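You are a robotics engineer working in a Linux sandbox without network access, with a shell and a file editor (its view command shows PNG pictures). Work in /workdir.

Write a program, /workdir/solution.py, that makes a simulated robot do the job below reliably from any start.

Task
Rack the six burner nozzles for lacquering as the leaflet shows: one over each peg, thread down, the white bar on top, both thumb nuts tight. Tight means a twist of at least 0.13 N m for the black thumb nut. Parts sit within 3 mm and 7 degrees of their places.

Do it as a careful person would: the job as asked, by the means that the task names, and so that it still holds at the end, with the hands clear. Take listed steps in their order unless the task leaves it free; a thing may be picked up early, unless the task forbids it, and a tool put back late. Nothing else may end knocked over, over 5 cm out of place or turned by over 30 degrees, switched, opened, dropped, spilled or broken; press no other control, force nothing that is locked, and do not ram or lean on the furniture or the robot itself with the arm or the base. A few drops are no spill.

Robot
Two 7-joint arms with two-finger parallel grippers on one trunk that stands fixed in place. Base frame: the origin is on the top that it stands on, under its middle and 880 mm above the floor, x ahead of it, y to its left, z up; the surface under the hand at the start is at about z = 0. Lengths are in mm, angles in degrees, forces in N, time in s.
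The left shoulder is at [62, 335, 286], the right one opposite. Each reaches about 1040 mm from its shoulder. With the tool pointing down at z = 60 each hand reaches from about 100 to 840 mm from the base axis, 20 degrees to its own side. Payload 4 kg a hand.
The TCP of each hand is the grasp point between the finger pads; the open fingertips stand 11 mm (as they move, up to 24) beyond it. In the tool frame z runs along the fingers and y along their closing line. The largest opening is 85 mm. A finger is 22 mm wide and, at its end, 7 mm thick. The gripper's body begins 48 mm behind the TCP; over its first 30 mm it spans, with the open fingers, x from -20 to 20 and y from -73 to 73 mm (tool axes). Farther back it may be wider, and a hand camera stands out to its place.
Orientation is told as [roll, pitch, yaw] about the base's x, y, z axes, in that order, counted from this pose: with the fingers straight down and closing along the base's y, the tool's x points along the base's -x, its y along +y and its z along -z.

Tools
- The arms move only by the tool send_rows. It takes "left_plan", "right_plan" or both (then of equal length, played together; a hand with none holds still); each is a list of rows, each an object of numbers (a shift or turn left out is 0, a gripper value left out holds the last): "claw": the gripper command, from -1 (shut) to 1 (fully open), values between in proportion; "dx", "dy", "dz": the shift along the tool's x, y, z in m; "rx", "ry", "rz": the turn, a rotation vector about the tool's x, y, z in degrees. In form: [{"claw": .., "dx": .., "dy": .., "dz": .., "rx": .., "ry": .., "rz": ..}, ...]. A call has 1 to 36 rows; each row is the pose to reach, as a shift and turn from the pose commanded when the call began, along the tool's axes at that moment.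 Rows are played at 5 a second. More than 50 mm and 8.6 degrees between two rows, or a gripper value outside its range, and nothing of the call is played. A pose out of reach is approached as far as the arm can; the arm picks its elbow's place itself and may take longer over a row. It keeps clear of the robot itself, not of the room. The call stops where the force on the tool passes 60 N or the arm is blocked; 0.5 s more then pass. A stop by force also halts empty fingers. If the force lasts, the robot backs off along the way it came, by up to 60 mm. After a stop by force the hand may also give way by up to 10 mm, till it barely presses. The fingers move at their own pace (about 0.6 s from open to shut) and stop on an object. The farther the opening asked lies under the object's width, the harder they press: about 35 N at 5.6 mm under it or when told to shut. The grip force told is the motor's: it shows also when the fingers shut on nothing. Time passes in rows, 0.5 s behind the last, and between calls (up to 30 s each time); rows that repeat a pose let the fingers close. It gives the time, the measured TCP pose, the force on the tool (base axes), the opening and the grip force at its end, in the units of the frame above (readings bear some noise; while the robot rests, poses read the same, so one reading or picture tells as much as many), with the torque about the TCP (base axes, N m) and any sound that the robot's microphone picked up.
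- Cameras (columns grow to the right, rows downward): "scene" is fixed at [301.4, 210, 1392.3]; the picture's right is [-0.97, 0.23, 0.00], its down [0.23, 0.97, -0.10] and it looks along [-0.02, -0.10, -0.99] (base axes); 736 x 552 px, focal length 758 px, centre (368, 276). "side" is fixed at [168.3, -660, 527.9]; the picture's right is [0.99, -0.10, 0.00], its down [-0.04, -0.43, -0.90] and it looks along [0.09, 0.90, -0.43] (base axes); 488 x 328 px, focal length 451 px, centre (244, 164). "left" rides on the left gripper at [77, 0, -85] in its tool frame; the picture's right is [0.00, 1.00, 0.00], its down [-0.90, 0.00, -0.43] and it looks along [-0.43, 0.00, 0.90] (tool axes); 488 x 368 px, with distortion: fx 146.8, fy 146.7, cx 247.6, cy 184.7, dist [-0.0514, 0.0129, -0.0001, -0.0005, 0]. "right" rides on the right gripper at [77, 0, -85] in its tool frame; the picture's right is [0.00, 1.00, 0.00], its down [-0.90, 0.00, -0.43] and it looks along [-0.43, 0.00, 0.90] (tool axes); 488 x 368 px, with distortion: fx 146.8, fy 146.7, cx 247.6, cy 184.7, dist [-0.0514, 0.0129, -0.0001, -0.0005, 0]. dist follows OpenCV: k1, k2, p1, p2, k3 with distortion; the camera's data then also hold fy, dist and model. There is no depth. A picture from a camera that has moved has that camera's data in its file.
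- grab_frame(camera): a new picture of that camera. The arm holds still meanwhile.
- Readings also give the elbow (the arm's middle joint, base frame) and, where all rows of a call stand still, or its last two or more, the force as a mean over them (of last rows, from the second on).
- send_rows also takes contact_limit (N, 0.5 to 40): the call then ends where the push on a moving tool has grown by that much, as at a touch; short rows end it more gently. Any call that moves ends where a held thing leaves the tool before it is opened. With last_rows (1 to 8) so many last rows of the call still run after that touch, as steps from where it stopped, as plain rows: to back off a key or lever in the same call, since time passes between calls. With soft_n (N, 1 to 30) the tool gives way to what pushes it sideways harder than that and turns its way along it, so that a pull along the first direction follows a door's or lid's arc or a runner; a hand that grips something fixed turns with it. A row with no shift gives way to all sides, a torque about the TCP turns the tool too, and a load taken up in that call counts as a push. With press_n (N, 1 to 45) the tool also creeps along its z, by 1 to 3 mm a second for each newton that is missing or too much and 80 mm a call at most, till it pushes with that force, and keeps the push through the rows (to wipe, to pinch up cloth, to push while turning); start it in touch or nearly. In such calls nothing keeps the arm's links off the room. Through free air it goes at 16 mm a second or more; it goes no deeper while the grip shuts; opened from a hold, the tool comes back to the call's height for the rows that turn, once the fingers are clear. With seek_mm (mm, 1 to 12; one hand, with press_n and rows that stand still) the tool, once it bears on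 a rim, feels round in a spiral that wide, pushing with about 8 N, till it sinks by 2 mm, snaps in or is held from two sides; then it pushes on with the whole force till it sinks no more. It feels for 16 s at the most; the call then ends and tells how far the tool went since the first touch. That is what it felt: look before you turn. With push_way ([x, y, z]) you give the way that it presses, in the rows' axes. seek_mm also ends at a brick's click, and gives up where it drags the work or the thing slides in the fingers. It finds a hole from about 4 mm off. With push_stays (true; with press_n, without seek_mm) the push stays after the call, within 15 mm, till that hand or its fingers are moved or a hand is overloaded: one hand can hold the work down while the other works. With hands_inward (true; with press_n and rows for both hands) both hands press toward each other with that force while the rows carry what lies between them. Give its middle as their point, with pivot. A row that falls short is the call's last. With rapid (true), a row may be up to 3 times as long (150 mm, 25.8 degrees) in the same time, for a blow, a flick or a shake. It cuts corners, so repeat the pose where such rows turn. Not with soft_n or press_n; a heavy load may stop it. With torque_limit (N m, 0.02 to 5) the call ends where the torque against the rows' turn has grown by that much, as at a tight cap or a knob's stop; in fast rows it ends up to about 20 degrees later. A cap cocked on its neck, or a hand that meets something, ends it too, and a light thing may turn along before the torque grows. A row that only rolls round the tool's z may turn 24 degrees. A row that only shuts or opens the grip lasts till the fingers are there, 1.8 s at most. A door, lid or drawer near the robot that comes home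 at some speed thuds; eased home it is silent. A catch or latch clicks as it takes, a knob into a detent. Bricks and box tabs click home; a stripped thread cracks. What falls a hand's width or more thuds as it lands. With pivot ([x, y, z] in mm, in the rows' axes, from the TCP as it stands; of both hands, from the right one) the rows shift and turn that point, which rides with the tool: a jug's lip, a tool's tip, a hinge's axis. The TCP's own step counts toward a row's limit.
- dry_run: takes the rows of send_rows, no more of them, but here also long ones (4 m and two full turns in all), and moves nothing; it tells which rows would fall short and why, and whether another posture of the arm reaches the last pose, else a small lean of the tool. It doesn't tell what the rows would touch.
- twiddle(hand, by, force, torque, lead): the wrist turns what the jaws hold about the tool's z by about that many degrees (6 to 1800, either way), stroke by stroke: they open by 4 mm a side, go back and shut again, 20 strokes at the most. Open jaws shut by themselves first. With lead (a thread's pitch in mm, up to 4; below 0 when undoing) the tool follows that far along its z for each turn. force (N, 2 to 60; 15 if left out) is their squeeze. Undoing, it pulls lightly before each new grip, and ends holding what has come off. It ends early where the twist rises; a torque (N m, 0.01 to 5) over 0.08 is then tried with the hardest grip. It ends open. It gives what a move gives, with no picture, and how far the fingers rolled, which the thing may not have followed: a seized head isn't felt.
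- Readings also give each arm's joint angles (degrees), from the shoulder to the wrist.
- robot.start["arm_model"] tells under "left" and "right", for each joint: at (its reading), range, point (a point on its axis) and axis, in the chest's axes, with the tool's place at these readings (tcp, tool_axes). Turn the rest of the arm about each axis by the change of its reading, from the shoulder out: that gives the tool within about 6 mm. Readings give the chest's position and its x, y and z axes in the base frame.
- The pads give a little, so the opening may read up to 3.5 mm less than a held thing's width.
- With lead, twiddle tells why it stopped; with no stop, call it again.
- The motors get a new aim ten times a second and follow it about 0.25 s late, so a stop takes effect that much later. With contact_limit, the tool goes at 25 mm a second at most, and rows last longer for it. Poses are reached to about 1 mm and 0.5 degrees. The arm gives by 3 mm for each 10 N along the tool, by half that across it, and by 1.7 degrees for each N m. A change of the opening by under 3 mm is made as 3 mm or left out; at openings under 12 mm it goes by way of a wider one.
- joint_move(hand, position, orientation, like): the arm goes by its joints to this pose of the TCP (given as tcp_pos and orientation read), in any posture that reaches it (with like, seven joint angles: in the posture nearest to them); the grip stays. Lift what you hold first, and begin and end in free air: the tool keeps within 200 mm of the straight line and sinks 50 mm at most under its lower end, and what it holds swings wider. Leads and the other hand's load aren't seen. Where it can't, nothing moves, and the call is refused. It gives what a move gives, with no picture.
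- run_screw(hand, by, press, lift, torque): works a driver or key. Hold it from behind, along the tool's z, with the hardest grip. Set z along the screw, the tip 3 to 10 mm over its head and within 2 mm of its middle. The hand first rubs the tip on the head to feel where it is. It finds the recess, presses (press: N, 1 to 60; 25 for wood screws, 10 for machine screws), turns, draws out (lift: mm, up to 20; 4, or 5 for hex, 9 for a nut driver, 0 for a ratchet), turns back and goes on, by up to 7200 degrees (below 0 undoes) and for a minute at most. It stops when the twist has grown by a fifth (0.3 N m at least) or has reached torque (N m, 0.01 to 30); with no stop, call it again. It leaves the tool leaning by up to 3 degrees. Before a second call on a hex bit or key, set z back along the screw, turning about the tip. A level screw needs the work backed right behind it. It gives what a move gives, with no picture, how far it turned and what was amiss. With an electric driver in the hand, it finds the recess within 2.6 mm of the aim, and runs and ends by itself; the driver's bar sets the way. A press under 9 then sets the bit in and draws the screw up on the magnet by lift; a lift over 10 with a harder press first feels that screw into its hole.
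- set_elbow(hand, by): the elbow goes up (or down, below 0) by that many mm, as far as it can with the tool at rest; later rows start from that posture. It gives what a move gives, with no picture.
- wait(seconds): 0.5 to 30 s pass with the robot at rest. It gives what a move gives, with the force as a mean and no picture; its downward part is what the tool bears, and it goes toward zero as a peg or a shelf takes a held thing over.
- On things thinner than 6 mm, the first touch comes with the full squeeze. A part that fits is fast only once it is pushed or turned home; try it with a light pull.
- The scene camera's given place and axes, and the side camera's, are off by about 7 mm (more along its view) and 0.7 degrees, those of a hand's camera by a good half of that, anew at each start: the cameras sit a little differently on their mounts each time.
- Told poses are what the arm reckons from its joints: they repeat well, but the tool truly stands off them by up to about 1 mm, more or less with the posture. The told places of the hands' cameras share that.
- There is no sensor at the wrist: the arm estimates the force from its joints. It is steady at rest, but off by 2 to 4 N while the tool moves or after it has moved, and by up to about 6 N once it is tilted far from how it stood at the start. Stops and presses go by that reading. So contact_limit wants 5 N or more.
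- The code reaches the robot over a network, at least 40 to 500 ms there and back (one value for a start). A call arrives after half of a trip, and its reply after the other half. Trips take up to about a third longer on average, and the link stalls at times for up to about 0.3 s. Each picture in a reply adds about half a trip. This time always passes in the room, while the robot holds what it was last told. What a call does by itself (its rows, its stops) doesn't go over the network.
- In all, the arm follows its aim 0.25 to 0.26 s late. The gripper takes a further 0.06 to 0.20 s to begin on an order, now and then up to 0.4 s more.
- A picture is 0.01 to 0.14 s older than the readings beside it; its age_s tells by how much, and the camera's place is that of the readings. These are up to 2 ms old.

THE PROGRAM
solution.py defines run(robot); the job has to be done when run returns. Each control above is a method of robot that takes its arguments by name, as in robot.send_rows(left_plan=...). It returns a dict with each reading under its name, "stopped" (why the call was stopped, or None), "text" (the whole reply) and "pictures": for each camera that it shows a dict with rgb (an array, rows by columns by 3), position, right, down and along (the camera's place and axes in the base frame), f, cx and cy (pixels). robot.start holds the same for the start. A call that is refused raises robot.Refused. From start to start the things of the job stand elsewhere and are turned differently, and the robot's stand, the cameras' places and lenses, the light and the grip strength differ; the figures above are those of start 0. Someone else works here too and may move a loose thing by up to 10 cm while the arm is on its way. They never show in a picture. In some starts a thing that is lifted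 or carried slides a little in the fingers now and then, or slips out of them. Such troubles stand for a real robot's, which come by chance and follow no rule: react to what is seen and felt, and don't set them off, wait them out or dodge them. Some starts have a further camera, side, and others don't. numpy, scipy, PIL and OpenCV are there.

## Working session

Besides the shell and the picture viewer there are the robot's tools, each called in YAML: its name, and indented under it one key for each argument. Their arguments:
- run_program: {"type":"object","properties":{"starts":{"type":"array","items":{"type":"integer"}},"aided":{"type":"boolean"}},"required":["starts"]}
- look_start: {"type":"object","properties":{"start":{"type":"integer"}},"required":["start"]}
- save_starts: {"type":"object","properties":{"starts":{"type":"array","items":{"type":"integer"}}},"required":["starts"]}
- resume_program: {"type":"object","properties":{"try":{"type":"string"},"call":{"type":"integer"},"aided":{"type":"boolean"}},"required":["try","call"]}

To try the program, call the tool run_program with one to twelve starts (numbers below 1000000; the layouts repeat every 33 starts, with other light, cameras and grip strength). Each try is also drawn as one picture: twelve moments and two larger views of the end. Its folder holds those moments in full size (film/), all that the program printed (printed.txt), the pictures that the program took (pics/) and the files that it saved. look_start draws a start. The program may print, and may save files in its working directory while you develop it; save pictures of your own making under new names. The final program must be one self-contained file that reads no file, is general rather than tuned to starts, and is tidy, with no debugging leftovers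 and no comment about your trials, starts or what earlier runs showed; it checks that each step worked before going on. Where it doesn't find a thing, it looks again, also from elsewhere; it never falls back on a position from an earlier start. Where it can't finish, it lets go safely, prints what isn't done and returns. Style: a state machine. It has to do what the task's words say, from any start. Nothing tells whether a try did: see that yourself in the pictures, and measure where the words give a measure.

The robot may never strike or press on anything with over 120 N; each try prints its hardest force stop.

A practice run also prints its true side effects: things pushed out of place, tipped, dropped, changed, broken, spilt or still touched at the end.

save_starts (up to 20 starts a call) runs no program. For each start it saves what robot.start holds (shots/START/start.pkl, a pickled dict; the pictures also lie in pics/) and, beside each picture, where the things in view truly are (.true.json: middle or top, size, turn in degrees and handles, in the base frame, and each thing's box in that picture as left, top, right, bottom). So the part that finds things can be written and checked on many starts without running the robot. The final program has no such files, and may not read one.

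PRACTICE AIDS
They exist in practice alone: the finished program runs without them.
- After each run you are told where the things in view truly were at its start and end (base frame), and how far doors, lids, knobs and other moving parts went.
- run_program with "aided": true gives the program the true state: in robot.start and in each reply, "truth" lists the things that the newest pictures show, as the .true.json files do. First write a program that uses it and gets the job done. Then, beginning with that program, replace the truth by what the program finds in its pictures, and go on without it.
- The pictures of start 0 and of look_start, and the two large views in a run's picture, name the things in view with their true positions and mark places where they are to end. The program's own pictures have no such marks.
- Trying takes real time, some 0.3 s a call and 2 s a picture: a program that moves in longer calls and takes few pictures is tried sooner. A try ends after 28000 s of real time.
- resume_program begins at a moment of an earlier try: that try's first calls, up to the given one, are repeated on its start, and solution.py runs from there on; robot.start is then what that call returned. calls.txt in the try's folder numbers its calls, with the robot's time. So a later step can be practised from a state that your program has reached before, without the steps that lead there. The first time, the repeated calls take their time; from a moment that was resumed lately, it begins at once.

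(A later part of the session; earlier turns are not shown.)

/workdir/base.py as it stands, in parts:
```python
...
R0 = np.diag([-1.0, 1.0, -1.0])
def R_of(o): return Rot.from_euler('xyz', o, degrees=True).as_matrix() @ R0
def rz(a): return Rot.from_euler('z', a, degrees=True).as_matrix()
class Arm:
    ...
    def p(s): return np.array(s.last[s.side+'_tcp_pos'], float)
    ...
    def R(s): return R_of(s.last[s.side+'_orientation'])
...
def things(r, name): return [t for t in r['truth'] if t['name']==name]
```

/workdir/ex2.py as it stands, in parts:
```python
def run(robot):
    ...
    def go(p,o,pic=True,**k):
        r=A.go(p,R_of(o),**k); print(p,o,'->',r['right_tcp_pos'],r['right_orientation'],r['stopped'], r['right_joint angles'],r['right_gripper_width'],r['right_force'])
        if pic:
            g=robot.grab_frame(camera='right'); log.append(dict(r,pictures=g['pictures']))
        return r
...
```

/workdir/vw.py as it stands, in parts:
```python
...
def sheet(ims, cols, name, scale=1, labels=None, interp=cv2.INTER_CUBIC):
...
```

View /workdir/v/a.png

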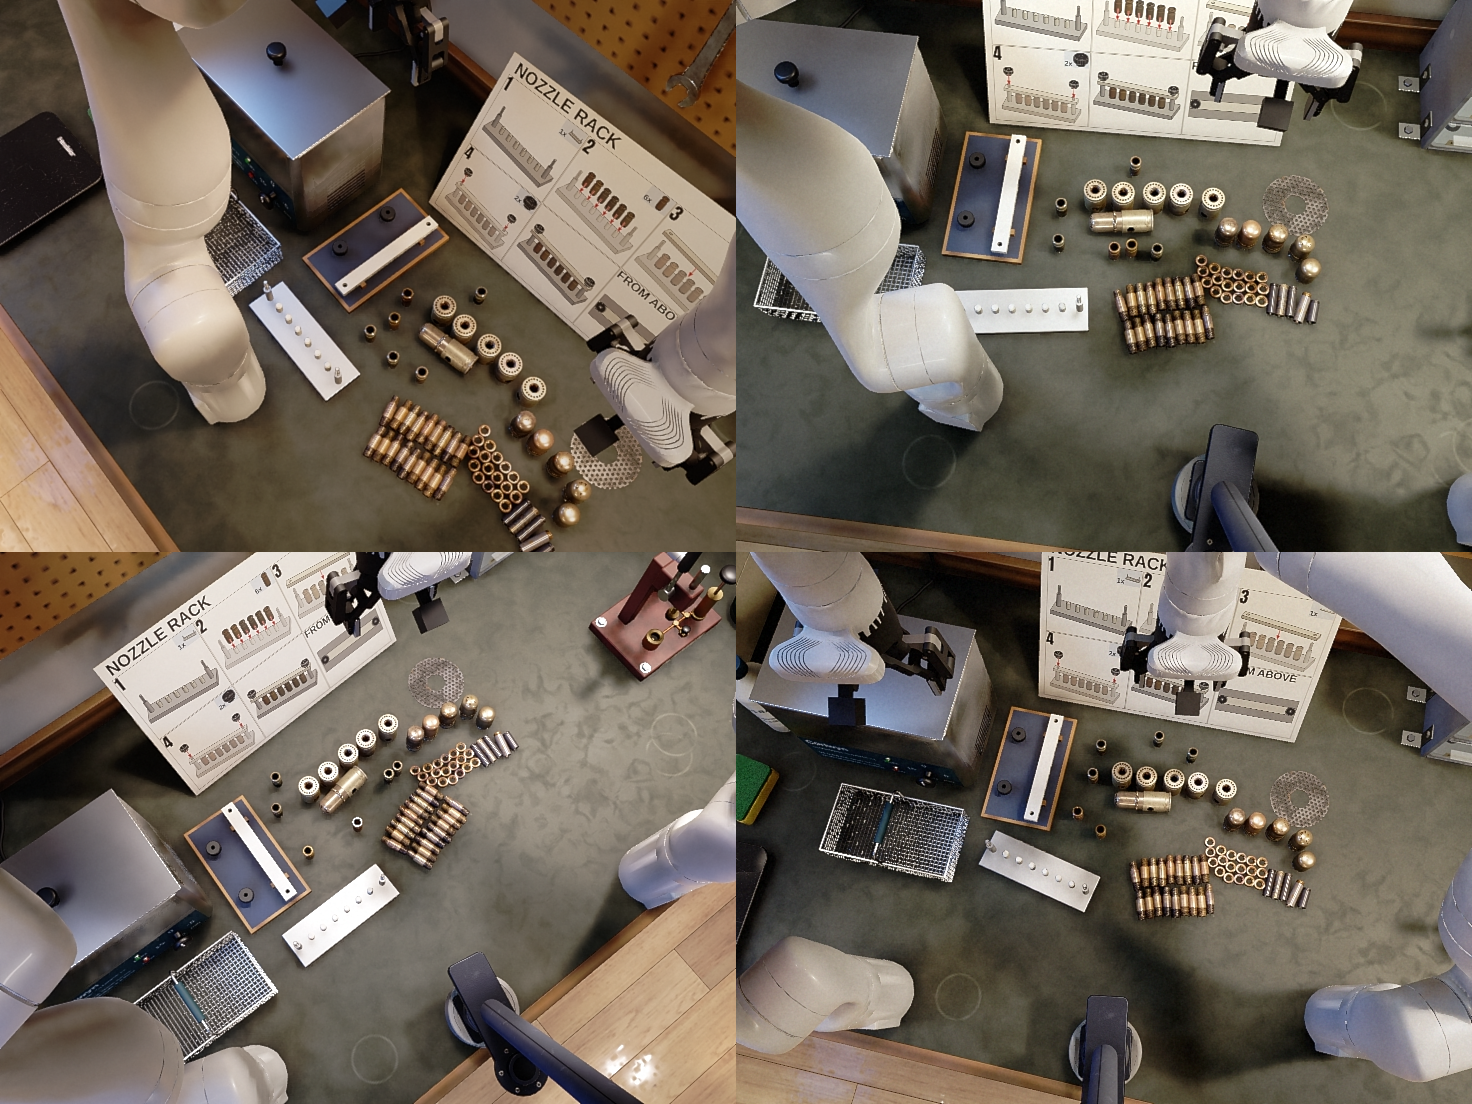

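View /workdir/v/b.png

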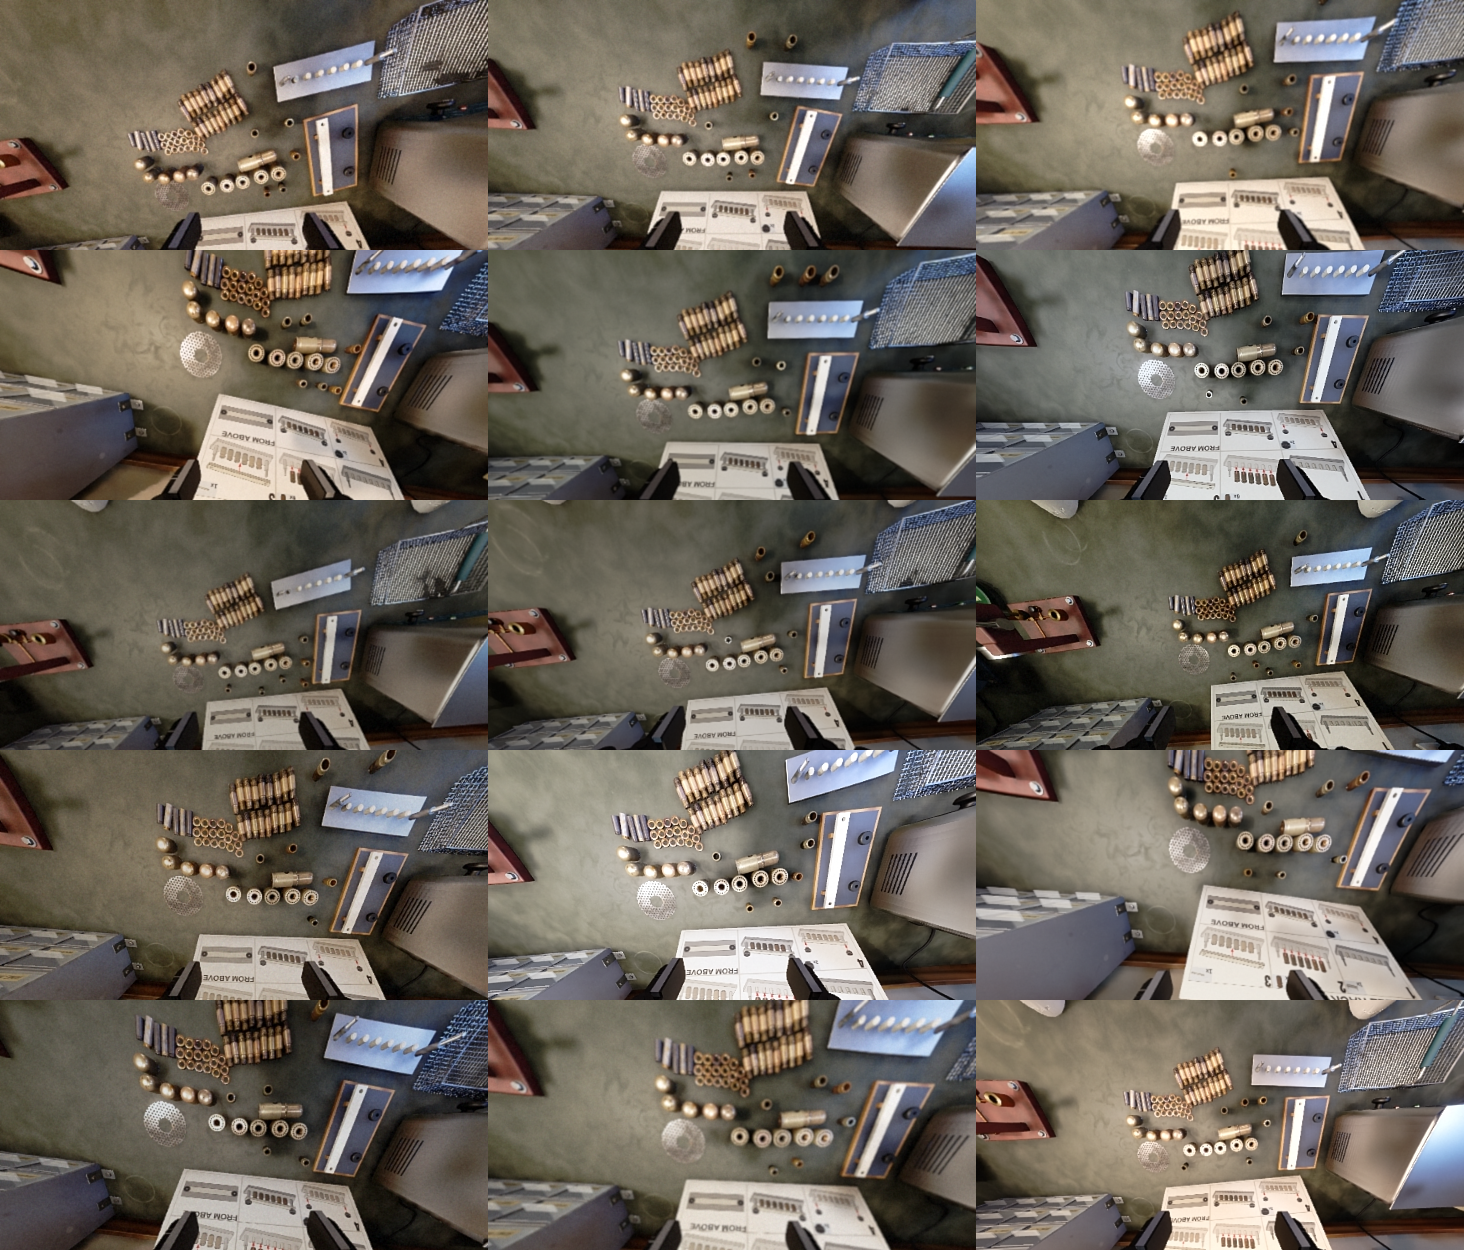

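```bash
cd /workdir; cat > cam.py <<'E'
import numpy as np, cv2
from scipy.spatial.transform import Rotation as Rot
from scipy import ndimage as ndi, optimize as opt
class View:
    def __init__(s, pic, mount=None):
        s.rgb=pic['rgb']; s.grey=s.rgb.astype(np.float32).mean(2)
        s.p0=np.array(pic['position'],float)
        u,_,vt=np.linalg.svd(np.column_stack([pic['right'],pic['down'],pic['along']])); s.R0=u@vt
        s.f=np.array([pic['f'],pic.get('fy',pic['f'])]); s.c=np.array([pic['cx'],pic['cy']]); s.dist=np.array(pic.get('dist',np.zeros(5)),float)
        s.set(np.zeros(6) if mount is None else mount)
    def set(s,m):
        s.p=s.p0+s.R0@m[:3]; s.R=s.R0@Rot.from_rotvec(m[3:6],degrees=True).as_matrix(); s.k=1+(m[6] if len(m)>6 else 0); s.dc=np.array(m[7:9]) if len(m)>8 else 0; return s
    def project(s,P):
        q=(np.asarray(P,float)-s.p)@s.R; z=np.maximum(q[...,2],1e-3); x=q[...,0]/z; y=q[...,1]/z
        k1,k2,p1,p2,k3=s.dist; r=x*x+y*y; g=1+r*(k1+r*(k2+r*k3))
        return np.stack([x*g+2*p1*x*y+p2*(r+2*x*x), y*g+p1*(r+2*y*y)+2*p2*x*y],-1)*s.f*s.k+s.c+s.dc
    def ray(s,uv):
        K=np.array([[s.f[0]*s.k,0,s.c[0]],[0,s.f[1]*s.k,s.c[1]],[0,0,1]])
        n=cv2.undistortPointsIter(np.array(uv,float).reshape(-1,1,2)-s.dc,K,s.dist,None,None,(3,50,1e-6)).reshape(-1,2)
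        return np.c_[n,np.ones(len(n))]@s.R.T
    def onz(s,uv,z):
        d=s.ray(uv); return s.p+d*((z-s.p[2])/d[:,2:])
    def at(s,uv,img=None):
        return ndi.map_coordinates(s.grey if img is None else img,[uv[...,1],uv[...,0]],order=1,cval=np.nan)
    def rect(s,o,ax,ay,nx,ny):
        g=np.array(o,float)+np.arange(nx)[None,:,None]*np.array(ax,float)+np.arange(ny)[:,None,None]*np.array(ay,float)
        uv=np.clip(s.project(g),-1e3,1e4).astype(np.float32); return cv2.remap(s.rgb,uv[...,0],uv[...,1],cv2.INTER_CUBIC)
def place(pose,P):
    P=np.asarray(P,float); c,s=np.cos(np.radians(pose[2])),np.sin(np.radians(pose[2]))
    return np.stack([pose[0]+c*P[...,0]-s*P[...,1],pose[1]+s*P[...,0]+c*P[...,1],P[...,2]],-1)
def outline(L,W,z,step=6):
    P=[];N=[]
    for sg in(-1,1):
        for x in np.arange(-L/2+4,L/2-3.9,step): P.append([x,sg*W/2,z]);N.append([0,sg,0])
        for y in np.linspace(-W/2+4,W/2-4,10): P.append([sg*L/2,y,z]);N.append([sg,0,0])
    return np.array(P),np.array(N,float)
def edges(v,pose,P,N,reach):
    uv=v.project(place(pose,P)); T=np.c_[-N[:,1],N[:,0],N[:,2]]
    t=v.project(place(pose,P+.5*T))-uv; n=np.c_[t[:,1],-t[:,0]]; n/=np.linalg.norm(n,axis=1)[:,None]
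    n*=np.sign(((v.project(place(pose,P+.5*N))-uv)*n).sum(1))[:,None]
    s=np.arange(-reach-2,reach+2.01,.25); pr=v.at(uv[:,None]+s[None,:,None]*n[:,None])
    g=-ndi.gaussian_filter1d(pr,3,axis=1,order=1)*4; ok=np.isfinite(pr).all(1); g=np.nan_to_num(g); g[:,:8]=g[:,-8:]=0
    i=np.clip(g.argmax(1),1,len(s)-2); k=np.arange(len(g)); a,b,c=g[k,i-1],g[k,i],g[k,i+1]
    d=s[i]+.25*.5*(a-c)/np.minimum(a-2*b+c,-1e-6); ok&=(b>8)&(uv[:,1]<200)
    return uv+d[:,None]*n,n,ok
E
cat > m1.py <<'E'
from cam import *; from vw import *
L=pickle.load(open('runs/004_start0/log.pkl','rb'))[:13]+pickle.load(open('runs/005_start0/log.pkl','rb'))[:5]
V=[View(l['pictures']['right']) for l in L]
x=np.r_[np.zeros(7),190,147,-85,8,0]
for reach in (8,5,3,2):
    P,N=outline(178,60,x[10])
    E=[edges(v.set(x[:7]),x[7:10],P,N,reach) for v in V]
    def res(x):
        P,N=outline(178,60,x[10])
        return np.concatenate([(((v.set(x[:7]).project(place(x[7:10],P))-e)*n).sum(1)+x[11])[ok] for v,(e,n,ok) in zip(V,E)]+[x[:3]/10,x[3:6]])
    r=opt.least_squares(res,x,loss='cauchy',f_scale=.4); x=r.x; print(x.round(3),np.median(abs(r.fun)))
np.save('v/x0.npy',x)
for v in V: v.set(x[:7])
a=np.array([np.cos(np.radians(x[9])),np.sin(np.radians(x[9])),0]); c=np.r_[x[7:9],0]
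ims=[]
for k in (15,16,17):
    im=V[k].rect(c-95*a+[0,0,70],a/8,[0,0,-1/8],190*8,70*8).copy()
    for z in range(0,71,10): im[min(559,(70-z)*8),::6]=(255,0,0)
    for s in range(-90,91,10): im[::6,(95+s)*8]=(255,0,0)
    ims.append(im)
sheet(ims[1:],1,'a')
E
python3 m1.py
```

```text
[-1.90200e+00  1.99300e+00 -5.49400e+00 -6.12000e-01 -4.30000e-02
  3.60000e-01  1.20000e-02  1.89514e+02  1.43189e+02 -8.52810e+01
  9.67000e+00 -2.59000e-01] 0.2055503394073211
[-1.89700e+00  2.05400e+00 -5.40500e+00 -6.10000e-01 -5.30000e-02
  3.53000e-01  1.20000e-02  1.89603e+02  1.43140e+02 -8.52830e+01
  9.67400e+00 -2.57000e-01] 0.20890725102365165
[-1.88900e+00  2.08400e+00 -5.38500e+00 -6.12000e-01 -5.30000e-02
  3.55000e-01  1.20000e-02  1.89636e+02  1.43147e+02 -8.52860e+01
  9.68400e+00 -2.57000e-01] 0.2070041947146808
[-1.82500e+00  2.05800e+00 -5.32700e+00 -6.13000e-01 -4.70000e-02
  3.59000e-01  1.10000e-02  1.89616e+02  1.43242e+02 -8.52960e+01
  9.67200e+00 -2.57000e-01] 0.20754524407132444
```

View /workdir/v/a.png

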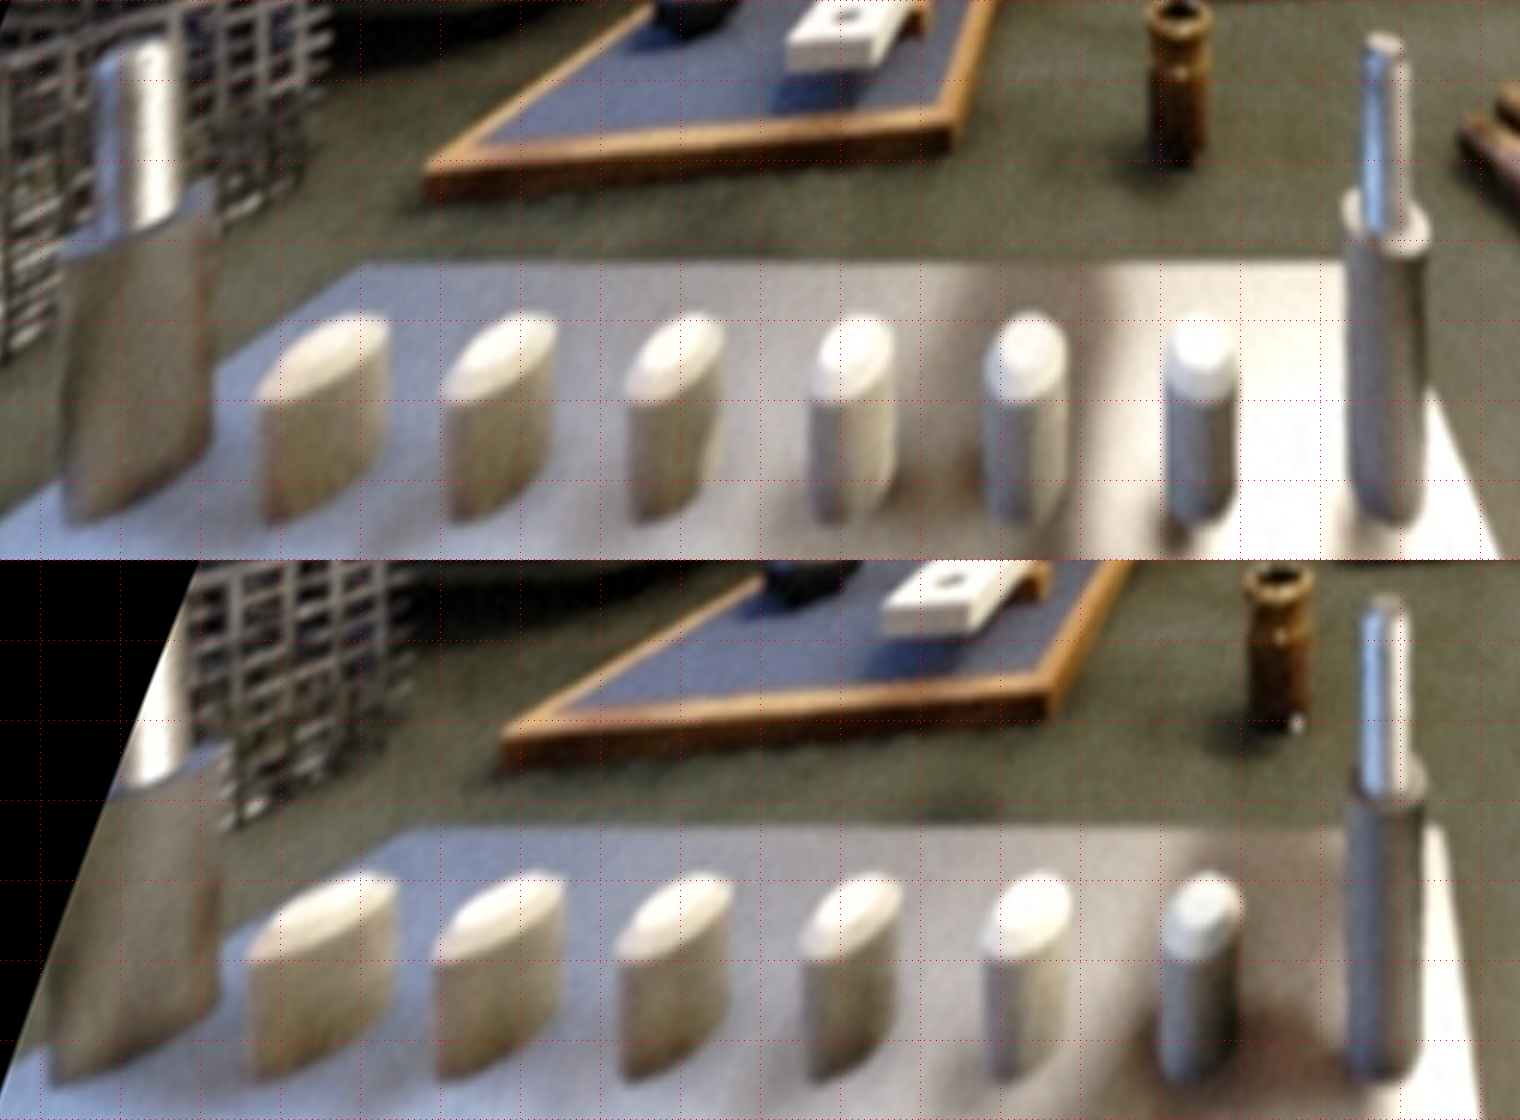

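```bash
cd /workdir; df -h . | tail -1; cat > ex3.py <<'E'
import time
def run(robot):
    t0=time.time()
    A=Arm(robot,'right'); B=Arm(robot,'left')
    S=robot.start
    log=[]
    rack=things(S,'steel lacquering rack')[0]; c=np.array(rack['centre']); c[2]=0
    bar=things(S,'white keeper bar')[0]; b=np.array(bar['centre']); b[2]=0
    F=rz(bar['yaw'])
    B.go([B.p[0],B.p[1],380]); r=B.go([330,640,380],R_of([0,0,30])); print(r['left_tcp_pos'],r['left_joint angles'],r['left_elbow'])
    A.last=r
    yaw=[0]
    def go(p,y,tag=None,**k):
        while abs(y-yaw[0])>150:
            yaw[0]+=np.sign(y-yaw[0])*120; A.go(None,R_of([0,0,yaw[0]]))
        yaw[0]=y
        r=A.go(p,R_of([0,0,y]),**k); print(tag,np.round(p),y,'->',np.round(r['right_tcp_pos']-np.array(p),1),r['right_orientation'],r['stopped'], r['right_joint angles'],r['right_gripper_width'],r['right_force'])
        if tag:
            g=robot.grab_frame(camera='right'); log.append(dict(r,pictures=g['pictures'],tag=tag,truth=g['truth']))
        return r
    def cam(p,y,tag,**k): return go(np.array(p,float)+rz(y)@[77,0,-85],y,tag,**k)
    go([340,60,270],0,'over')
    g=robot.grab_frame(camera='scene'); log.append(dict(pictures=g['pictures'],tag='scene',truth=g['truth']))
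    for i,y in enumerate((-230,-120,-10)):
        for x in (-30,90,210)[::1 if i%2 else -1]:
            cam(c+F@[x,y,210],0,'survey')
    cam(b+F@[-20,-40,200],0,'bar')
    cam(b+F@[-75,0,160],bar['yaw'],'bar',claw=0)
    cam(c+[0,0,175],0,'rack')
    cam(c+[0,0,270],-45,'rack')
    cam(c+[0,0,175],-90,'rack',claw=-1)
    cam(c+[60,0,260],-135,'rack',claw=1)
    cam(c+[40,0,175],-180,'rack')
    cam(c+[120,0,175],-180,'rack')
    cam(c+[60,-40,260],-225,'rack',claw=-.5)
    cam(c+[0,-60,180],-270,'rack')
    cam(b+[0,-70,180],-270,'bar')
    go(c+[60,0,120],-90)
    for d in [0,0,.3,.3,.3,-.3,-.3,1,-1,2,-2,5,-5]:
        r=robot.send_rows(right_plan=[dict(dx=d/1e3)]); print(d,r['right_tcp_pos'],r['right_orientation'],r['right_force'],r['right_moment'])
    pickle.dump(dict(log=log,start=S['truth']),open('log.pkl','wb')); print(time.time()-t0)
E
cat base.py ex3.py > solution.py
```

```text
/dev/vda        252G  1.6G   80G   2% /
```

run_program:
  starts: [0,14,26]
  aided: true

```text
start 0: the program ran to its end; ended at 68 s after 60 calls; force stops 0; side effects: none; picture: runs/006_start0/film.png
truly, at the start (base frame, mm): steel lacquering rack middle [190.0, 147.0, 33.0], turned -85.0 degrees; burner nozzle middle [362.0, 137.0, 17.0], turned -60.0 degrees; burner nozzle middle [265.0, 98.0, 17.0], turned 28.0 degrees; burner nozzle middle [432.0, 119.0, 17.0], turned 54.0 degrees; burner nozzle middle [188.0, 29.0, 17.0], turned -164.0 degrees; burner nozzle middle [463.0, 72.0, 17.0], turned 91.0 degrees; burner nozzle middle [467.0, -59.0, 17.0], turned 122.0 degrees; white keeper bar middle [344.0, 200.0, 23.0], turned 12.0 degrees; black thumb nut middle [289.0, 242.0, 17.0], turned 102.0 degrees; black thumb nut middle [377.0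, 262.0, 17.0], turned 102.0 degrees; cleaner lid middle [344.0, 444.0, 223.0], turned -81.0 degrees; ultrasonic cleaner middle [344.0, 444.0, 105.0], turned -81.0 degrees; ultrasonic cleaner plug middle [632.0, 531.0, 170.0], turned -81.0 degrees; air chamber middle [414.0, -20.0, 21.0], turned -26.0 degrees; air chamber middle [405.0, 16.0, 21.0], turned 11.0 degrees; domed cap middle [383.0, -92.0, 26.0], turned -81.0 degrees
truly, at the end (base frame, mm): steel lacquering rack middle [190.0, 147.0, 33.0], turned -85.0 degrees; burner nozzle middle [362.0, 137.0, 17.0], turned -60.0 degrees; burner nozzle middle [265.0, 98.0, 17.0], turned 28.0 degrees; burner nozzle middle [432.0, 119.0, 17.0], turned 54.0 degrees; burner nozzle middle [188.0, 29.0, 17.0], turned -164.0 degrees; burner nozzle middle [463.0, 72.0, 17.0], turned 91.0 degrees; burner nozzle middle [467.0, -59.0, 17.0], turned 122.0 degrees; white keeper bar middle [344.0, 200.0, 23.0], turned 12.0 degrees; black thumb nut middle [289.0, 242.0, 17.0], turned 102.0 degrees; black thumb nut middle [377.0, 262.0, 17.0], turned 102.0 degrees; nozzle rack parts board middle [339.0, 225.0, 10.0], turned 12.0 degrees; domed cap middle [356.0, 68.0, 15.0], turned -162.0 degrees; threaded pipe nipple middle [249.0, 18.0, 6.0], turned -63.0 degrees; air chamber middle [387.0, 94.0, 21.0], turned -73.0 degrees; threaded pipe nipple middle [260.0, 7.0, 6.0], turned -71.0 degrees; threaded pipe nipple middle [266.0, -5.0, 6.0], turned -72.0 degrees
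truly, parts that move: cleaner timer turns from 0 (shut) to 270 (open) degrees: 0 at the start, 0 to 0 on the way, 0 at the end
.3, 59.2, 126.1] 43.2 [-0.6, -0.9, -0.4]
rack [267. 147.  90.] 0 -> [0.3 0.1 0.2] [0.2, -0.1, 0.0] None [64.4, 41.5, -3.3, 88.5, 2.9, 49.9, 111.2] 43.2 [-1.6, -1.6, 0.0]
rack [244.  93. 185.] -45 -> [-0.3 -0.9  0.1] [0.1, -0.1, -45.1] None [72.6, 27.2, 9.2, 94.8, -4.7, 58.4, 73.0] 43.2 [-0.7, -2.4, -1.6]
rack [190.  70.  90.] -90 -> [-0.3  0.3 -0.2] [-0.1, -0.1, -89.7] None [84.9, 32.6, 18.6, 109.3, -15.4, 40.7, 33.1] 0.0 [-0.4, -3.6, 2.3]
rack [196.  93. 175.] -135 -> [0.5 0.2 0. ] [-0.2, -0.1, -134.9] None [95.5, 28.6, 34.6, 99.4, -18.9, 58.0, -8.9] 84.8 [-1.5, -2.2, -0.9]
rack [153. 147.  90.] -180 -> [ 0.   0.2 -0.5] [0.1, 0.3, 179.7] None [104.5, 43.2, 41.4, 96.9, -34.0, 53.2, -50.1] 84.8 [-1.4, -3.9, 1.1]
rack [233. 147.  90.] -180 -> [0.2 0.2 0. ] [-0.1, -0.3, 179.9] None [93.3, 44.8, 39.6, 92.2, -33.4, 55.4, -42.5] 84.8 [-1.7, -2.2, -0.4]
rack [196. 161. 175.] -225 -> [ 0.1 -0.5  0. ] [-0.1, 0.0, 134.8] None [105.5, 42.2, 55.2, 86.5, -35.9, 70.1, -90.1] 20.8 [-2.0, -3.0, 1.0]
rack [190. 164.  95.] -270 -> [-0.2 -0.3  0.1] [0.0, 0.0, 90.2] None [105.3, 49.2, 53.2, 91.5, -43.4, 61.9, -130.0] 20.8 [-2.3, -2.3, 1.3]
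bar [344. 207.  95.] -270 -> [-0.2  1.  -0.4] [0.1, 0.3, 90.5] None [83.6, 58.4, 49.5, 66.6, -42.6, 72.9, -126.1] 20.8 [-1.3, -2.7, 0.6]
None [250. 147. 120.] -90 -> [-0.4 -1.   0. ] [0.3, 0.2, -89.7] None [74.9, 38.0, 10.8, 89.1, -8.1, 53.4, 28.8] 20.8 [-1.7, -1.9, -0.1]
0 [249.8, 146.4, 120.1] [0.2, 0.2, -89.9] [-1.9, -2.3, 0.1] [0.33, -0.12, -0.17]
0 [249.8, 146.4, 120.1] [0.2, 0.2, -89.9] [-2.0, -2.5, 0.2] [0.37, -0.12, -0.16]
0.3 [249.8, 146.4, 120.2] [0.2, 0.2, -89.9] [-1.8, -2.3, 0.2] [0.34, -0.09, -0.18]
0.3 [250.2, 147.6, 120.3] [0.2, 0.2, -89.9] [-1.7, -2.4, -0.8] [0.45, -0.21, -0.06]
0.3 [250.1, 147.5, 120.3] [0.2, 0.2, -89.9] [-1.6, -2.4, -0.9] [0.47, -0.2, -0.07]
-0.3 [250.1, 147.5, 120.3] [0.2, 0.2, -89.9] [-1.5, -2.3, -0.8] [0.44, -0.19, -0.07]
-0.3 [250.2, 147.5, 120.3] [0.2, 0.2, -89.9] [-1.7, -2.5, -0.7] [0.47, -0.22, -0.06]
1 [250.2, 147.5, 120.3] [0.2, 0.2, -89.9] [-1.3, -2.5, -0.9] [0.48, -0.16, -0.06]
-1 [250.1, 147.5, 120.3] [0.2, 0.2, -89.9] [-1.7, -2.5, -0.7] [0.46, -0.23, -0.06]
2 [250.5, 148.4, 120.2] [0.2, 0.2, -89.9] [-2.0, -3.3, -0.8] [0.57, -0.2, -0.08]
-2 [250.2, 147.4, 119.9] [0.2, 0.2, -89.9] [-0.9, -2.5, -0.7] [0.43, -0.05, -0.04]
5 [250.2, 152.0, 120.4] [0.2, 0.2, -89.9] [-0.8, -3.0, 0.7] [0.41, -0.21, 0.01]
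-5 [250.4, 146.7, 119.7] [0.2, 0.2, -89.9] [-0.3, -1.8, 0.3] [0.44, 0.2, -0.07]
76.37797021865845

start 14: the program ran to its end; ended at 73 s after 60 calls; force stops 0; side effects: none; picture: runs/006_start14/film.png
truly, at the start (base frame, mm): steel lacquering rack middle [222.0, 106.0, 33.0], turned -94.0 degrees; burner nozzle middle [306.0, 51.0, 17.0], turned -152.0 degrees; burner nozzle middle [446.0, -7.0, 17.0], turned -82.0 degrees; burner nozzle middle [362.0, 76.0, 17.0], turned 145.0 degrees; burner nozzle middle [464.0, -57.0, 17.0], turned 70.0 degrees; burner nozzle middle [298.0, 6.0, 17.0], turned -114.0 degrees; burner nozzle middle [336.0, -84.0, 17.0], turned -103.0 degrees; white keeper bar middle [387.0, 146.0, 23.0], turned -3.0 degrees; black thumb nut middle [344.0, 201.0, 17.0], turned 87.0 degrees; black thumb nut middle [434.0, 197.0, 17.0], turned 87.0 degrees; cleaner lid middle [421.0, 380.0, 223.0], turned -93.0 degrees; air chamber middle [391.0, -132.0, 21.0], turned -126.0 degrees; air chamber middle [394.0, -89.0, 21.0], turned -38.0 degrees; domed cap middle [349.0, -153.0, 26.0], turned -93.0 degrees; domed cap middle [348.0, -183.0, 25.0], turned -93.0 degrees; air chamber middle [394.0, -52.0, 21.0], turned -1.0 degrees
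truly, at the end (base frame, mm): steel lacquering rack middle [222.0, 106.0, 33.0], turned -94.0 degrees; burner nozzle middle [306.0, 51.0, 17.0], turned -152.0 degrees; burner nozzle middle [446.0, -7.0, 17.0], turned -82.0 degrees; burner nozzle middle [362.0, 76.0, 17.0], turned 145.0 degrees; burner nozzle middle [464.0, -57.0, 17.0], turned 70.0 degrees; burner nozzle middle [298.0, 6.0, 17.0], turned -114.0 degrees; burner nozzle middle [336.0, -84.0, 17.0], turned -103.0 degrees; white keeper bar middle [387.0, 146.0, 23.0], turned -3.0 degrees; black thumb nut middle [344.0, 201.0, 17.0], turned 87.0 degrees; black thumb nut middle [434.0, 197.0, 17.0], turned 87.0 degrees; domed cap middle [356.0, 9.0, 15.0], turned -173.0 degrees; air chamber middle [391.0, 28.0, 21.0], turned -85.0 degrees; nozzle rack parts board middle [388.0, 171.0, 10.0], turned -3.0 degrees; threaded pipe nipple middle [241.0, -18.0, 6.0], turned -75.0 degrees; threaded pipe nipple middle [249.0, -31.0, 6.0], turned -83.0 degrees; air chamber middle [390.0, -10.0, 21.0], turned -165.0 degrees
truly, parts that move: cleaner timer turns from 0 (shut) to 270 (open) degrees: 0 at the start, 0 to 0 on the way, 0 at the end
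-0.2, 0.0, -3.1] None [40.8, 53.0, -29.0, 73.9, 26.8, 59.9, 103.3] 42.9 [1.5, 1.8, 1.0]
rack [299. 106.  90.] 0 -> [ 0.1 -0.2 -1.1] [0.1, -0.3, 0.0] None [42.5, 43.4, -30.8, 93.0, 27.3, 50.9, 96.2] 42.9 [0.8, 1.8, -0.6]
rack [276.  52. 185.] -45 -> [-0.1 -0.2  0.4] [0.4, 0.2, -45.2] None [44.3, 26.5, -22.7, 98.5, 11.8, 56.9, 63.6] 42.9 [1.1, 1.4, 1.9]
rack [222.  29.  90.] -90 -> [ 0.1 -0.1  0.3] [-0.3, -0.2, -89.9] None [58.4, 30.1, -9.6, 113.4, 7.7, 37.3, 17.2] 0.0 [0.7, 2.3, 1.7]
rack [228.  52. 175.] -135 -> [ 0.1  0.  -0.1] [-0.1, -0.1, -135.2] None [66.8, 23.1, 1.1, 103.7, -0.7, 53.2, -20.5] 85.1 [1.5, 4.0, 0.8]
rack [185. 106.  90.] -180 -> [ 0.1 -0.6 -0.7] [0.2, 0.1, -179.7] None [82.3, 35.2, 12.4, 102.8, -10.2, 43.2, -64.3] 85.1 [2.4, 1.8, 0.9]
rack [265. 106.  90.] -180 -> [-0.6  0.4  0.1] [0.1, -0.1, -179.9] None [72.4, 37.8, 11.8, 96.9, -10.1, 46.5, -55.8] 85.1 [0.0, 3.1, 0.6]
rack [228. 120. 175.] -225 -> [-1.  -0.1  1.2] [-0.3, 0.1, 134.9] None [86.4, 31.3, 25.8, 92.1, -14.9, 59.8, -101.4] 21.6 [1.1, 5.3, 1.0]
rack [222. 123.  95.] -270 -> [ 0.5 -0.1 -1.1] [0.0, 0.0, 89.8] None [92.2, 40.6, 35.0, 97.6, -28.7, 51.1, -135.5] 21.6 [0.6, 2.5, 0.3]
bar [387. 153.  95.] -270 -> [-0.1  1.2 -0.2] [0.2, 0.0, 90.0] None [72.4, 51.3, 33.3, 73.2, -28.6, 63.9, -126.4] 21.6 [2.4, 1.2, 0.0]
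None [282. 106. 120.] -90 -> [-0.4 -0.3  0.2] [0.1, 0.0, -90.1] None [55.1, 36.4, -12.3, 93.2, 9.5, 51.3, 18.9] 21.6 [1.0, 2.1, 1.6]
0 [281.9, 106.1, 120.1] [0.0, 0.0, -90.3] [1.0, 1.8, 1.8] [-0.24, 0.12, -0.08]
0 [281.9, 106.0, 120.2] [0.0, 0.0, -90.3] [0.9, 1.9, 1.8] [-0.26, 0.09, -0.08]
0.3 [281.9, 106.0, 120.2] [0.0, 0.0, -90.3] [0.9, 1.9, 1.9] [-0.27, 0.11, -0.09]
0.3 [281.9, 106.0, 120.2] [0.0, 0.0, -90.3] [1.0, 1.8, 1.9] [-0.25, 0.1, -0.09]
0.3 [281.6, 107.2, 120.1] [0.0, 0.0, -90.3] [1.3, 2.2, 1.1] [-0.28, 0.16, -0.07]
-0.3 [281.7, 107.1, 120.0] [0.0, 0.0, -90.3] [1.3, 2.4, 1.2] [-0.29, 0.15, -0.08]
-0.3 [281.8, 106.0, 120.1] [0.0, 0.0, -90.3] [1.6, 3.2, 1.2] [-0.4, 0.21, -0.11]
1 [281.4, 107.1, 120.4] [0.0, 0.0, -90.3] [1.5, 4.3, 0.7] [-0.59, 0.17, -0.12]
-1 [281.9, 106.1, 120.2] [0.0, 0.0, -90.3] [1.1, 3.8, 0.4] [-0.53, 0.14, -0.11]
2 [282.3, 108.6, 119.9] [0.0, 0.0, -90.3] [1.6, 3.1, 0.8] [-0.4, 0.14, -0.17]
-2 [281.9, 105.9, 119.9] [0.0, 0.0, -90.3] [1.5, 2.5, 0.8] [-0.29, 0.17, -0.16]
5 [282.2, 111.2, 120.5] [0.0, 0.0, -90.3] [0.7, 1.1, 2.1] [-0.13, 0.03, -0.03]
-5 [282.0, 106.6, 119.8] [0.0, 0.0, -90.3] [1.3, 2.0, 0.1] [-0.29, 0.2, -0.02]
78.27496218681335

start 26: the program ran to its end; ended at 69 s after 60 calls; force stops 0; side effects: none; picture: runs/006_start26/film.png
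truly, at the start (base frame, mm): steel lacquering rack middle [215.0, 118.0, 33.0], turned -79.0 degrees; burner nozzle middle [326.0, 35.0, 17.0], turned 58.0 degrees; burner nozzle middle [320.0, 121.0, 17.0], turned 107.0 degrees; burner nozzle middle [403.0, 136.0, 17.0], turned -171.0 degrees; burner nozzle middle [449.0, 116.0, 17.0], turned 118.0 degrees; burner nozzle middle [375.0, -43.0, 17.0], turned -79.0 degrees; burner nozzle middle [380.0, -61.0, 17.0], turned -79.0 degrees; white keeper bar middle [356.0, 188.0, 23.0], turned 10.0 degrees; black thumb nut middle [302.0, 233.0, 17.0], turned 100.0 degrees; black thumb nut middle [391.0, 248.0, 17.0], turned 100.0 degrees; cleaner lid middle [355.0, 426.0, 223.0], turned -79.0 degrees; ultrasonic cleaner plug middle [641.0, 522.0, 170.0], turned -79.0 degrees; ultrasonic cleaner middle [355.0, 426.0, 105.0], turned -79.0 degrees; lid middle [297.0, 624.0, 164.0], turned -79.0 degrees; 17 mm spanner middle [693.0, 79.0, 408.0], turned 178.0 degrees; ultrasonic cleaner cord middle [556.0, 508.0, 30.0]
truly, at the end (base frame, mm): steel lacquering rack middle [215.0, 118.0, 33.0], turned -79.0 degrees; burner nozzle middle [326.0, 35.0, 17.0], turned 58.0 degrees; burner nozzle middle [320.0, 121.0, 17.0], turned 107.0 degrees; burner nozzle middle [403.0, 136.0, 17.0], turned -171.0 degrees; burner nozzle middle [449.0, 116.0, 17.0], turned 118.0 degrees; burner nozzle middle [375.0, -43.0, 17.0], turned -79.0 degrees; burner nozzle middle [380.0, -61.0, 17.0], turned -79.0 degrees; white keeper bar middle [356.0, 188.0, 23.0], turned 10.0 degrees; black thumb nut middle [302.0, 233.0, 17.0], turned 100.0 degrees; black thumb nut middle [391.0, 248.0, 17.0], turned 100.0 degrees; domed cap middle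 [380.0, 50.0, 15.0], turned -160.0 degrees; nozzle rack parts board middle [351.0, 213.0, 10.0], turned 10.0 degrees; threaded pipe nipple middle [274.0, -2.0, 6.0], turned -62.0 degrees; air chamber middle [410.0, 77.0, 21.0], turned -71.0 degrees; threaded pipe nipple middle [285.0, -14.0, 6.0], turned -69.0 degrees; threaded pipe nipple middle [291.0, -25.0, 6.0], turned -70.0 degrees
truly, parts that move: cleaner timer turns from 0 (shut) to 270 (open) degrees: 0 at the start, 0 to 0 on the way, 0 at the end
8] 42.8 [0.9, -0.3, 1.6]
rack [292. 118.  90.] 0 -> [1.9 0.8 0. ] [-0.1, 0.1, -0.1] None [51.9, 41.7, -17.0, 90.9, 14.7, 49.8, 105.5] 42.8 [0.7, -1.2, 1.2]
rack [269.  64. 185.] -45 -> [-1.  -0.9 -0.6] [0.3, 0.1, -44.9] None [55.9, 25.8, -8.5, 97.6, 4.4, 56.7, 69.2] 42.8 [0.4, -1.2, -0.2]
rack [215.  41.  90.] -90 -> [0.8 0.4 1.3] [0.0, -0.1, -89.9] None [69.9, 30.1, 4.0, 112.3, -3.2, 37.9, 26.1] 0.0 [0.4, -1.6, -0.1]
rack [221.  64. 175.] -135 -> [-0.4 -0.2  0.2] [-0.1, 0.3, -135.3] None [79.6, 24.0, 16.4, 102.9, -8.2, 54.0, -15.0] 85.2 [0.3, -1.1, 0.9]
rack [178. 118.  90.] -180 -> [-0.4 -0.6 -1.3] [0.5, 0.1, -180.0] None [92.1, 37.7, 25.6, 100.9, -20.8, 46.7, -56.5] 85.2 [-0.2, -1.1, 0.0]
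rack [258. 118.  90.] -180 -> [0.4 0.1 0.1] [-0.2, -0.3, -179.6] None [81.0, 39.7, 24.2, 95.7, -20.7, 49.0, -47.7] 85.2 [0.9, -2.0, 0.8]
rack [221. 132. 175.] -225 -> [-0.5  0.2  0.3] [-0.2, -0.1, 134.7] None [95.9, 35.1, 40.6, 90.6, -24.8, 63.3, -94.5] 21.7 [1.0, -1.0, 0.0]
rack [215. 135.  95.] -270 -> [ 0.6 -0.4 -0.3] [0.1, 0.4, 90.0] None [100.1, 45.4, 48.0, 95.5, -38.7, 57.5, -128.6] 21.7 [0.9, -0.4, 1.8]
bar [356. 195.  95.] -270 -> [-0.7  0.9  1. ] [0.0, -0.3, 90.2] None [81.6, 56.4, 46.5, 68.8, -40.1, 70.3, -125.4] 21.7 [0.4, -1.4, -0.4]
None [275. 118. 120.] -90 -> [ 0.8 -0.5 -1.6] [-0.1, -0.2, -90.1] None [66.7, 36.7, 4.2, 91.8, -3.2, 51.9, 28.6] 21.7 [-0.2, -1.2, -0.8]
0 [276.1, 117.6, 118.7] [-0.1, -0.1, -90.1] [0.0, -1.3, -0.6] [0.06, -0.05, 0.07]
0 [276.0, 117.6, 118.7] [-0.1, -0.1, -90.1] [0.0, -1.2, -0.7] [0.04, -0.05, 0.07]
0.3 [276.1, 117.6, 118.7] [-0.1, -0.1, -90.1] [0.0, -1.3, -0.7] [0.06, -0.05, 0.07]
0.3 [276.3, 118.5, 118.9] [-0.1, -0.1, -90.1] [-0.2, -1.6, -0.8] [0.12, -0.07, 0.11]
0.3 [276.3, 118.5, 118.9] [-0.1, -0.1, -90.1] [-0.2, -1.6, -0.8] [0.13, -0.06, 0.11]
-0.3 [276.3, 118.5, 119.0] [-0.1, -0.1, -90.1] [-0.2, -1.6, -0.8] [0.13, -0.06, 0.11]
-0.3 [276.3, 118.5, 119.0] [-0.1, -0.1, -90.1] [-0.3, -1.6, -0.8] [0.13, -0.07, 0.12]
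1 [275.4, 119.0, 118.8] [-0.1, -0.1, -90.1] [0.0, -1.5, -0.7] [0.11, -0.05, 0.1]
-1 [276.4, 118.5, 118.9] [-0.1, -0.1, -90.1] [-0.3, -1.4, -0.8] [0.11, -0.08, 0.08]
2 [275.9, 119.8, 118.8] [-0.1, -0.1, -90.1] [-0.3, -1.1, -0.5] [0.09, -0.06, -0.01]
-2 [276.3, 118.4, 118.8] [-0.1, -0.1, -90.1] [-0.3, -0.7, -0.5] [0.01, -0.05, -0.02]
5 [275.7, 123.2, 119.0] [-0.1, -0.1, -90.1] [-0.2, -1.8, -0.1] [0.16, -0.16, -0.03]
-5 [276.4, 118.5, 118.6] [-0.1, -0.1, -90.1] [0.2, -0.3, -0.7] [0.02, -0.04, -0.02]
77.24112892150879
```

```bash
cd /workdir; cat > m2.py <<'E'
from cam import *; from vw import *
import sys
np.set_printoptions(suppress=True,linewidth=200)
for st in (0,14,26):
  D=pickle.load(open(f'runs/006_start{st}/log.pkl','rb')); L=[l for l in D['log'] if l['tag'] in('rack','over') or l['tag']=='bar']
  L=L[:-1]+[D['log'][k] for k in (9,10)]
  t=[t for t in D['start'] if 'rack' in t['name']][0]; print(st,t['centre'],t['yaw'])
  V=[View(l['pictures']['right']) for l in L]
  if st==0: V+=[View(l['pictures']['right']) for l in pickle.load(open('runs/004_start0/log.pkl','rb'))[:13]+pickle.load(open('runs/005_start0/log.pkl','rb'))[:5]]
  for name,wf,wc,wk in (('rigid',1e4,1e3,1e4),('f',1,1e3,1e4),('f+c',1,.1,1e4),('f+c+k',1,.1,1)):
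    x=np.r_[np.zeros(9),t['centre'][:2],t['yaw'],8,0,0]
    def setv(v,x): v.dist[0]=-0.0514+x[14]; return v.set(x[:9])
    for reach in (9,5,3,2):
        P,N=outline(178,60,x[12])
        E=[edges(setv(v,x),x[9:12],P,N,reach) for v in V]
        def res(x):
            P,N=outline(178,60,x[12])
            return np.concatenate([(((setv(v,x).project(place(x[9:12],P))-e)*n).sum(1)+x[13])[ok] for v,(e,n,ok) in zip(V,E)]+[x[:3]/10,x[3:6]/2,[x[6]*wf,(x[12]-8)*(3 if st else .1),x[14]*wk],x[7:9]*wc])
        r=opt.least_squares(res,x,loss='soft_l1',f_scale=.2); x=r.x
    print(name,x.round(3),np.median(abs(r.fun)).round(3))
  out=[]
  for v,(e,n,ok) in zip(V[:13],E):
    f=lambda q:(((setv(v,x).project(place(q[:3],outline(178,60,q[3])[0]))-e)*n).sum(1)+q[4])[ok]
    r=opt.least_squares(f,x[9:14],loss='soft_l1',f_scale=.2); out.append(np.r_[r.x-x[9:14],np.median(abs(r.fun)),ok.sum()])
  print(np.array(out).T.round(2))
E
python3 m2.py
```

```text
0 [190.0, 147.0, 33.0] -85.0
rigid [  1.107   2.918  -3.882  -0.689   0.047   0.369   0.     -0.     -0.    190.198 146.489 -85.249  10.331  -0.243  -0.   ] 0.218
f [  1.175   3.127  -4.315  -0.56    0.028   0.34    0.006  -0.     -0.    190.198 146.455 -85.23   10.206  -0.267  -0.   ] 0.215
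f+c [  0.801   2.737  -3.945  -0.4    -0.04    0.319   0.005  -0.521  -0.728 190.174 146.357 -85.233  10.192  -0.272   0.   ] 0.202
f+c+k [  0.816   2.779  -4.128  -0.202  -0.018   0.299   0.006  -0.47   -1.229 190.165 146.339 -85.219  10.172  -0.261   0.002] 0.194
[[ 0.74  0.   -1.23  0.3  -0.13  0.18 -0.48  0.09 18.8  -0.01  0.16  2.85 -0.24]
 [-0.44  0.   -0.45 -0.05 -0.34 -1.3  -0.36 -0.05  0.69  0.04 -0.06  0.61 -0.22]
 [ 0.05  0.    0.02 -0.02  0.06  0.05 -0.02 -0.01  0.    0.12  0.12  0.08  0.04]
 [ 2.49  0.   -0.84  0.79  1.29 -2.76  0.53  0.34 16.66  0.38 -0.88  4.71  0.66]
 [ 0.09  0.    1.02 -0.35 -0.09  0.34  0.14 -0.05 -7.13  0.16 -0.02 -1.68 -0.2 ]
 [ 0.07   nan  0.04  0.12  0.07  0.06  0.06  0.1   0.07  0.07  0.09  0.07  0.06]
 [78.    0.   35.   74.   77.   65.   77.   74.   34.   76.   55.   41.   77.  ]]
14 [222.0, 106.0, 33.0] -94.0
rigid [  1.688  -6.658   1.822  -0.015   0.036  -0.315   0.     -0.      0.    222.014 106.655 -93.4     8.001   0.002   0.   ] 0.159
f [  1.645  -6.194   0.861   0.14    0.076  -0.401   0.008   0.      0.    222.014 106.582 -93.308   8.001  -0.048   0.   ] 0.149
f+c [  1.659  -6.043   0.558   0.042   0.105  -0.401   0.008   0.08    0.359 222.019 106.581 -93.299   8.001  -0.044   0.   ] 0.152
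f+c+k [  1.659  -5.98    0.28    0.606  -0.077  -0.385   0.011  -0.392  -1.081 222.019 106.562 -93.334   8.     -0.033   0.007] 0.144
[[  0.24   0.     5.24  -0.09  -0.19  -0.04   0.15  -0.03  57.32   0.29  -0.09  -9.25  -0.03]
 [  0.     0.     1.6    0.29   0.04  -0.08  -0.06  -0.11 -54.56  -0.3   -0.29   1.06   0.2 ]
 [ -0.15   0.    -0.03   0.    -0.04   0.02   0.02   0.05   0.06   0.     0.09  -0.03  -0.  ]
 [  0.37   0.     6.51   1.19   1.36   0.56   0.23   0.51 101.65   0.92  -1.31 -14.     1.34]
 [  0.01   0.    -4.85  -0.43  -0.17  -0.28   0.06  -0.07  -2.35  -0.     0.02   5.83  -0.25]
 [  0.07    nan   0.06   0.09   0.05   0.09   0.05   0.1    0.06   0.06   0.07   0.07   0.08]
 [ 78.     0.    36.    74.    78.    66.    76.    74.    27.    73.    51.    45.    76.  ]]
26 [215.0, 118.0, 33.0] -79.0
rigid [ -2.83   -1.718   3.307  -0.063   0.351  -0.559   0.     -0.      0.    214.723 118.834 -78.456   7.998  -0.215   0.   ] 0.175
f [ -2.999  -1.265   2.142   0.131   0.416  -0.614   0.011  -0.      0.    214.764 118.792 -78.4     7.998  -0.309   0.   ] 0.155
f+c [ -3.082  -0.738   1.378  -0.021   0.364  -0.639   0.014  -0.249   0.801 214.784 118.768 -78.395   7.997  -0.315   0.   ] 0.146
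f+c+k [ -3.069  -0.644   0.963   0.561   0.268  -0.618   0.016  -0.477  -0.699 214.784 118.766 -78.43    7.997  -0.282   0.007] 0.125
[[    0.23 -1420.87     2.02     0.03    -0.08     0.1     -0.05    -0.07    17.99    -0.32    -0.14    -3.19    -0.19]
 [   -0.22 -1436.54     0.84    -0.03     0.04    -0.2      0.16    -0.03    15.72     0.3      0.31    -0.49    -0.04]
 [   -0.03     6.       0.23    -0.08    -0.04    -0.04     0.01    -0.11    -0.1     -0.1     -0.08     0.03    -0.06]
 [    1.19 -2897.41     3.2      1.06     0.38     0.61    -0.57     0.24    33.19    -0.61     3.64    -4.65     0.9 ]
 [    0.03    14.76    -2.22    -0.45    -0.04    -0.24     0.15    -0.04    -1.59     0.15    -0.68     2.12    -0.23]
 [    0.07     0.02     0.08     0.07     0.06     0.08     0.07     0.1      0.06     0.05     0.05     0.06     0.07]
 [   77.      13.      39.      74.      76.      66.      76.      74.      25.      71.      52.      41.      76.  ]]
numpy/_core/fromnumeric.py:3860: RuntimeWarning: Mean of empty slice.
  return _methods._mean(a, axis=axis, dtype=dtype,
numpy/_core/_methods.py:144: RuntimeWarning: invalid value encountered in scalar divide
  ret = ret.dtype.type(ret / rcount)
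```

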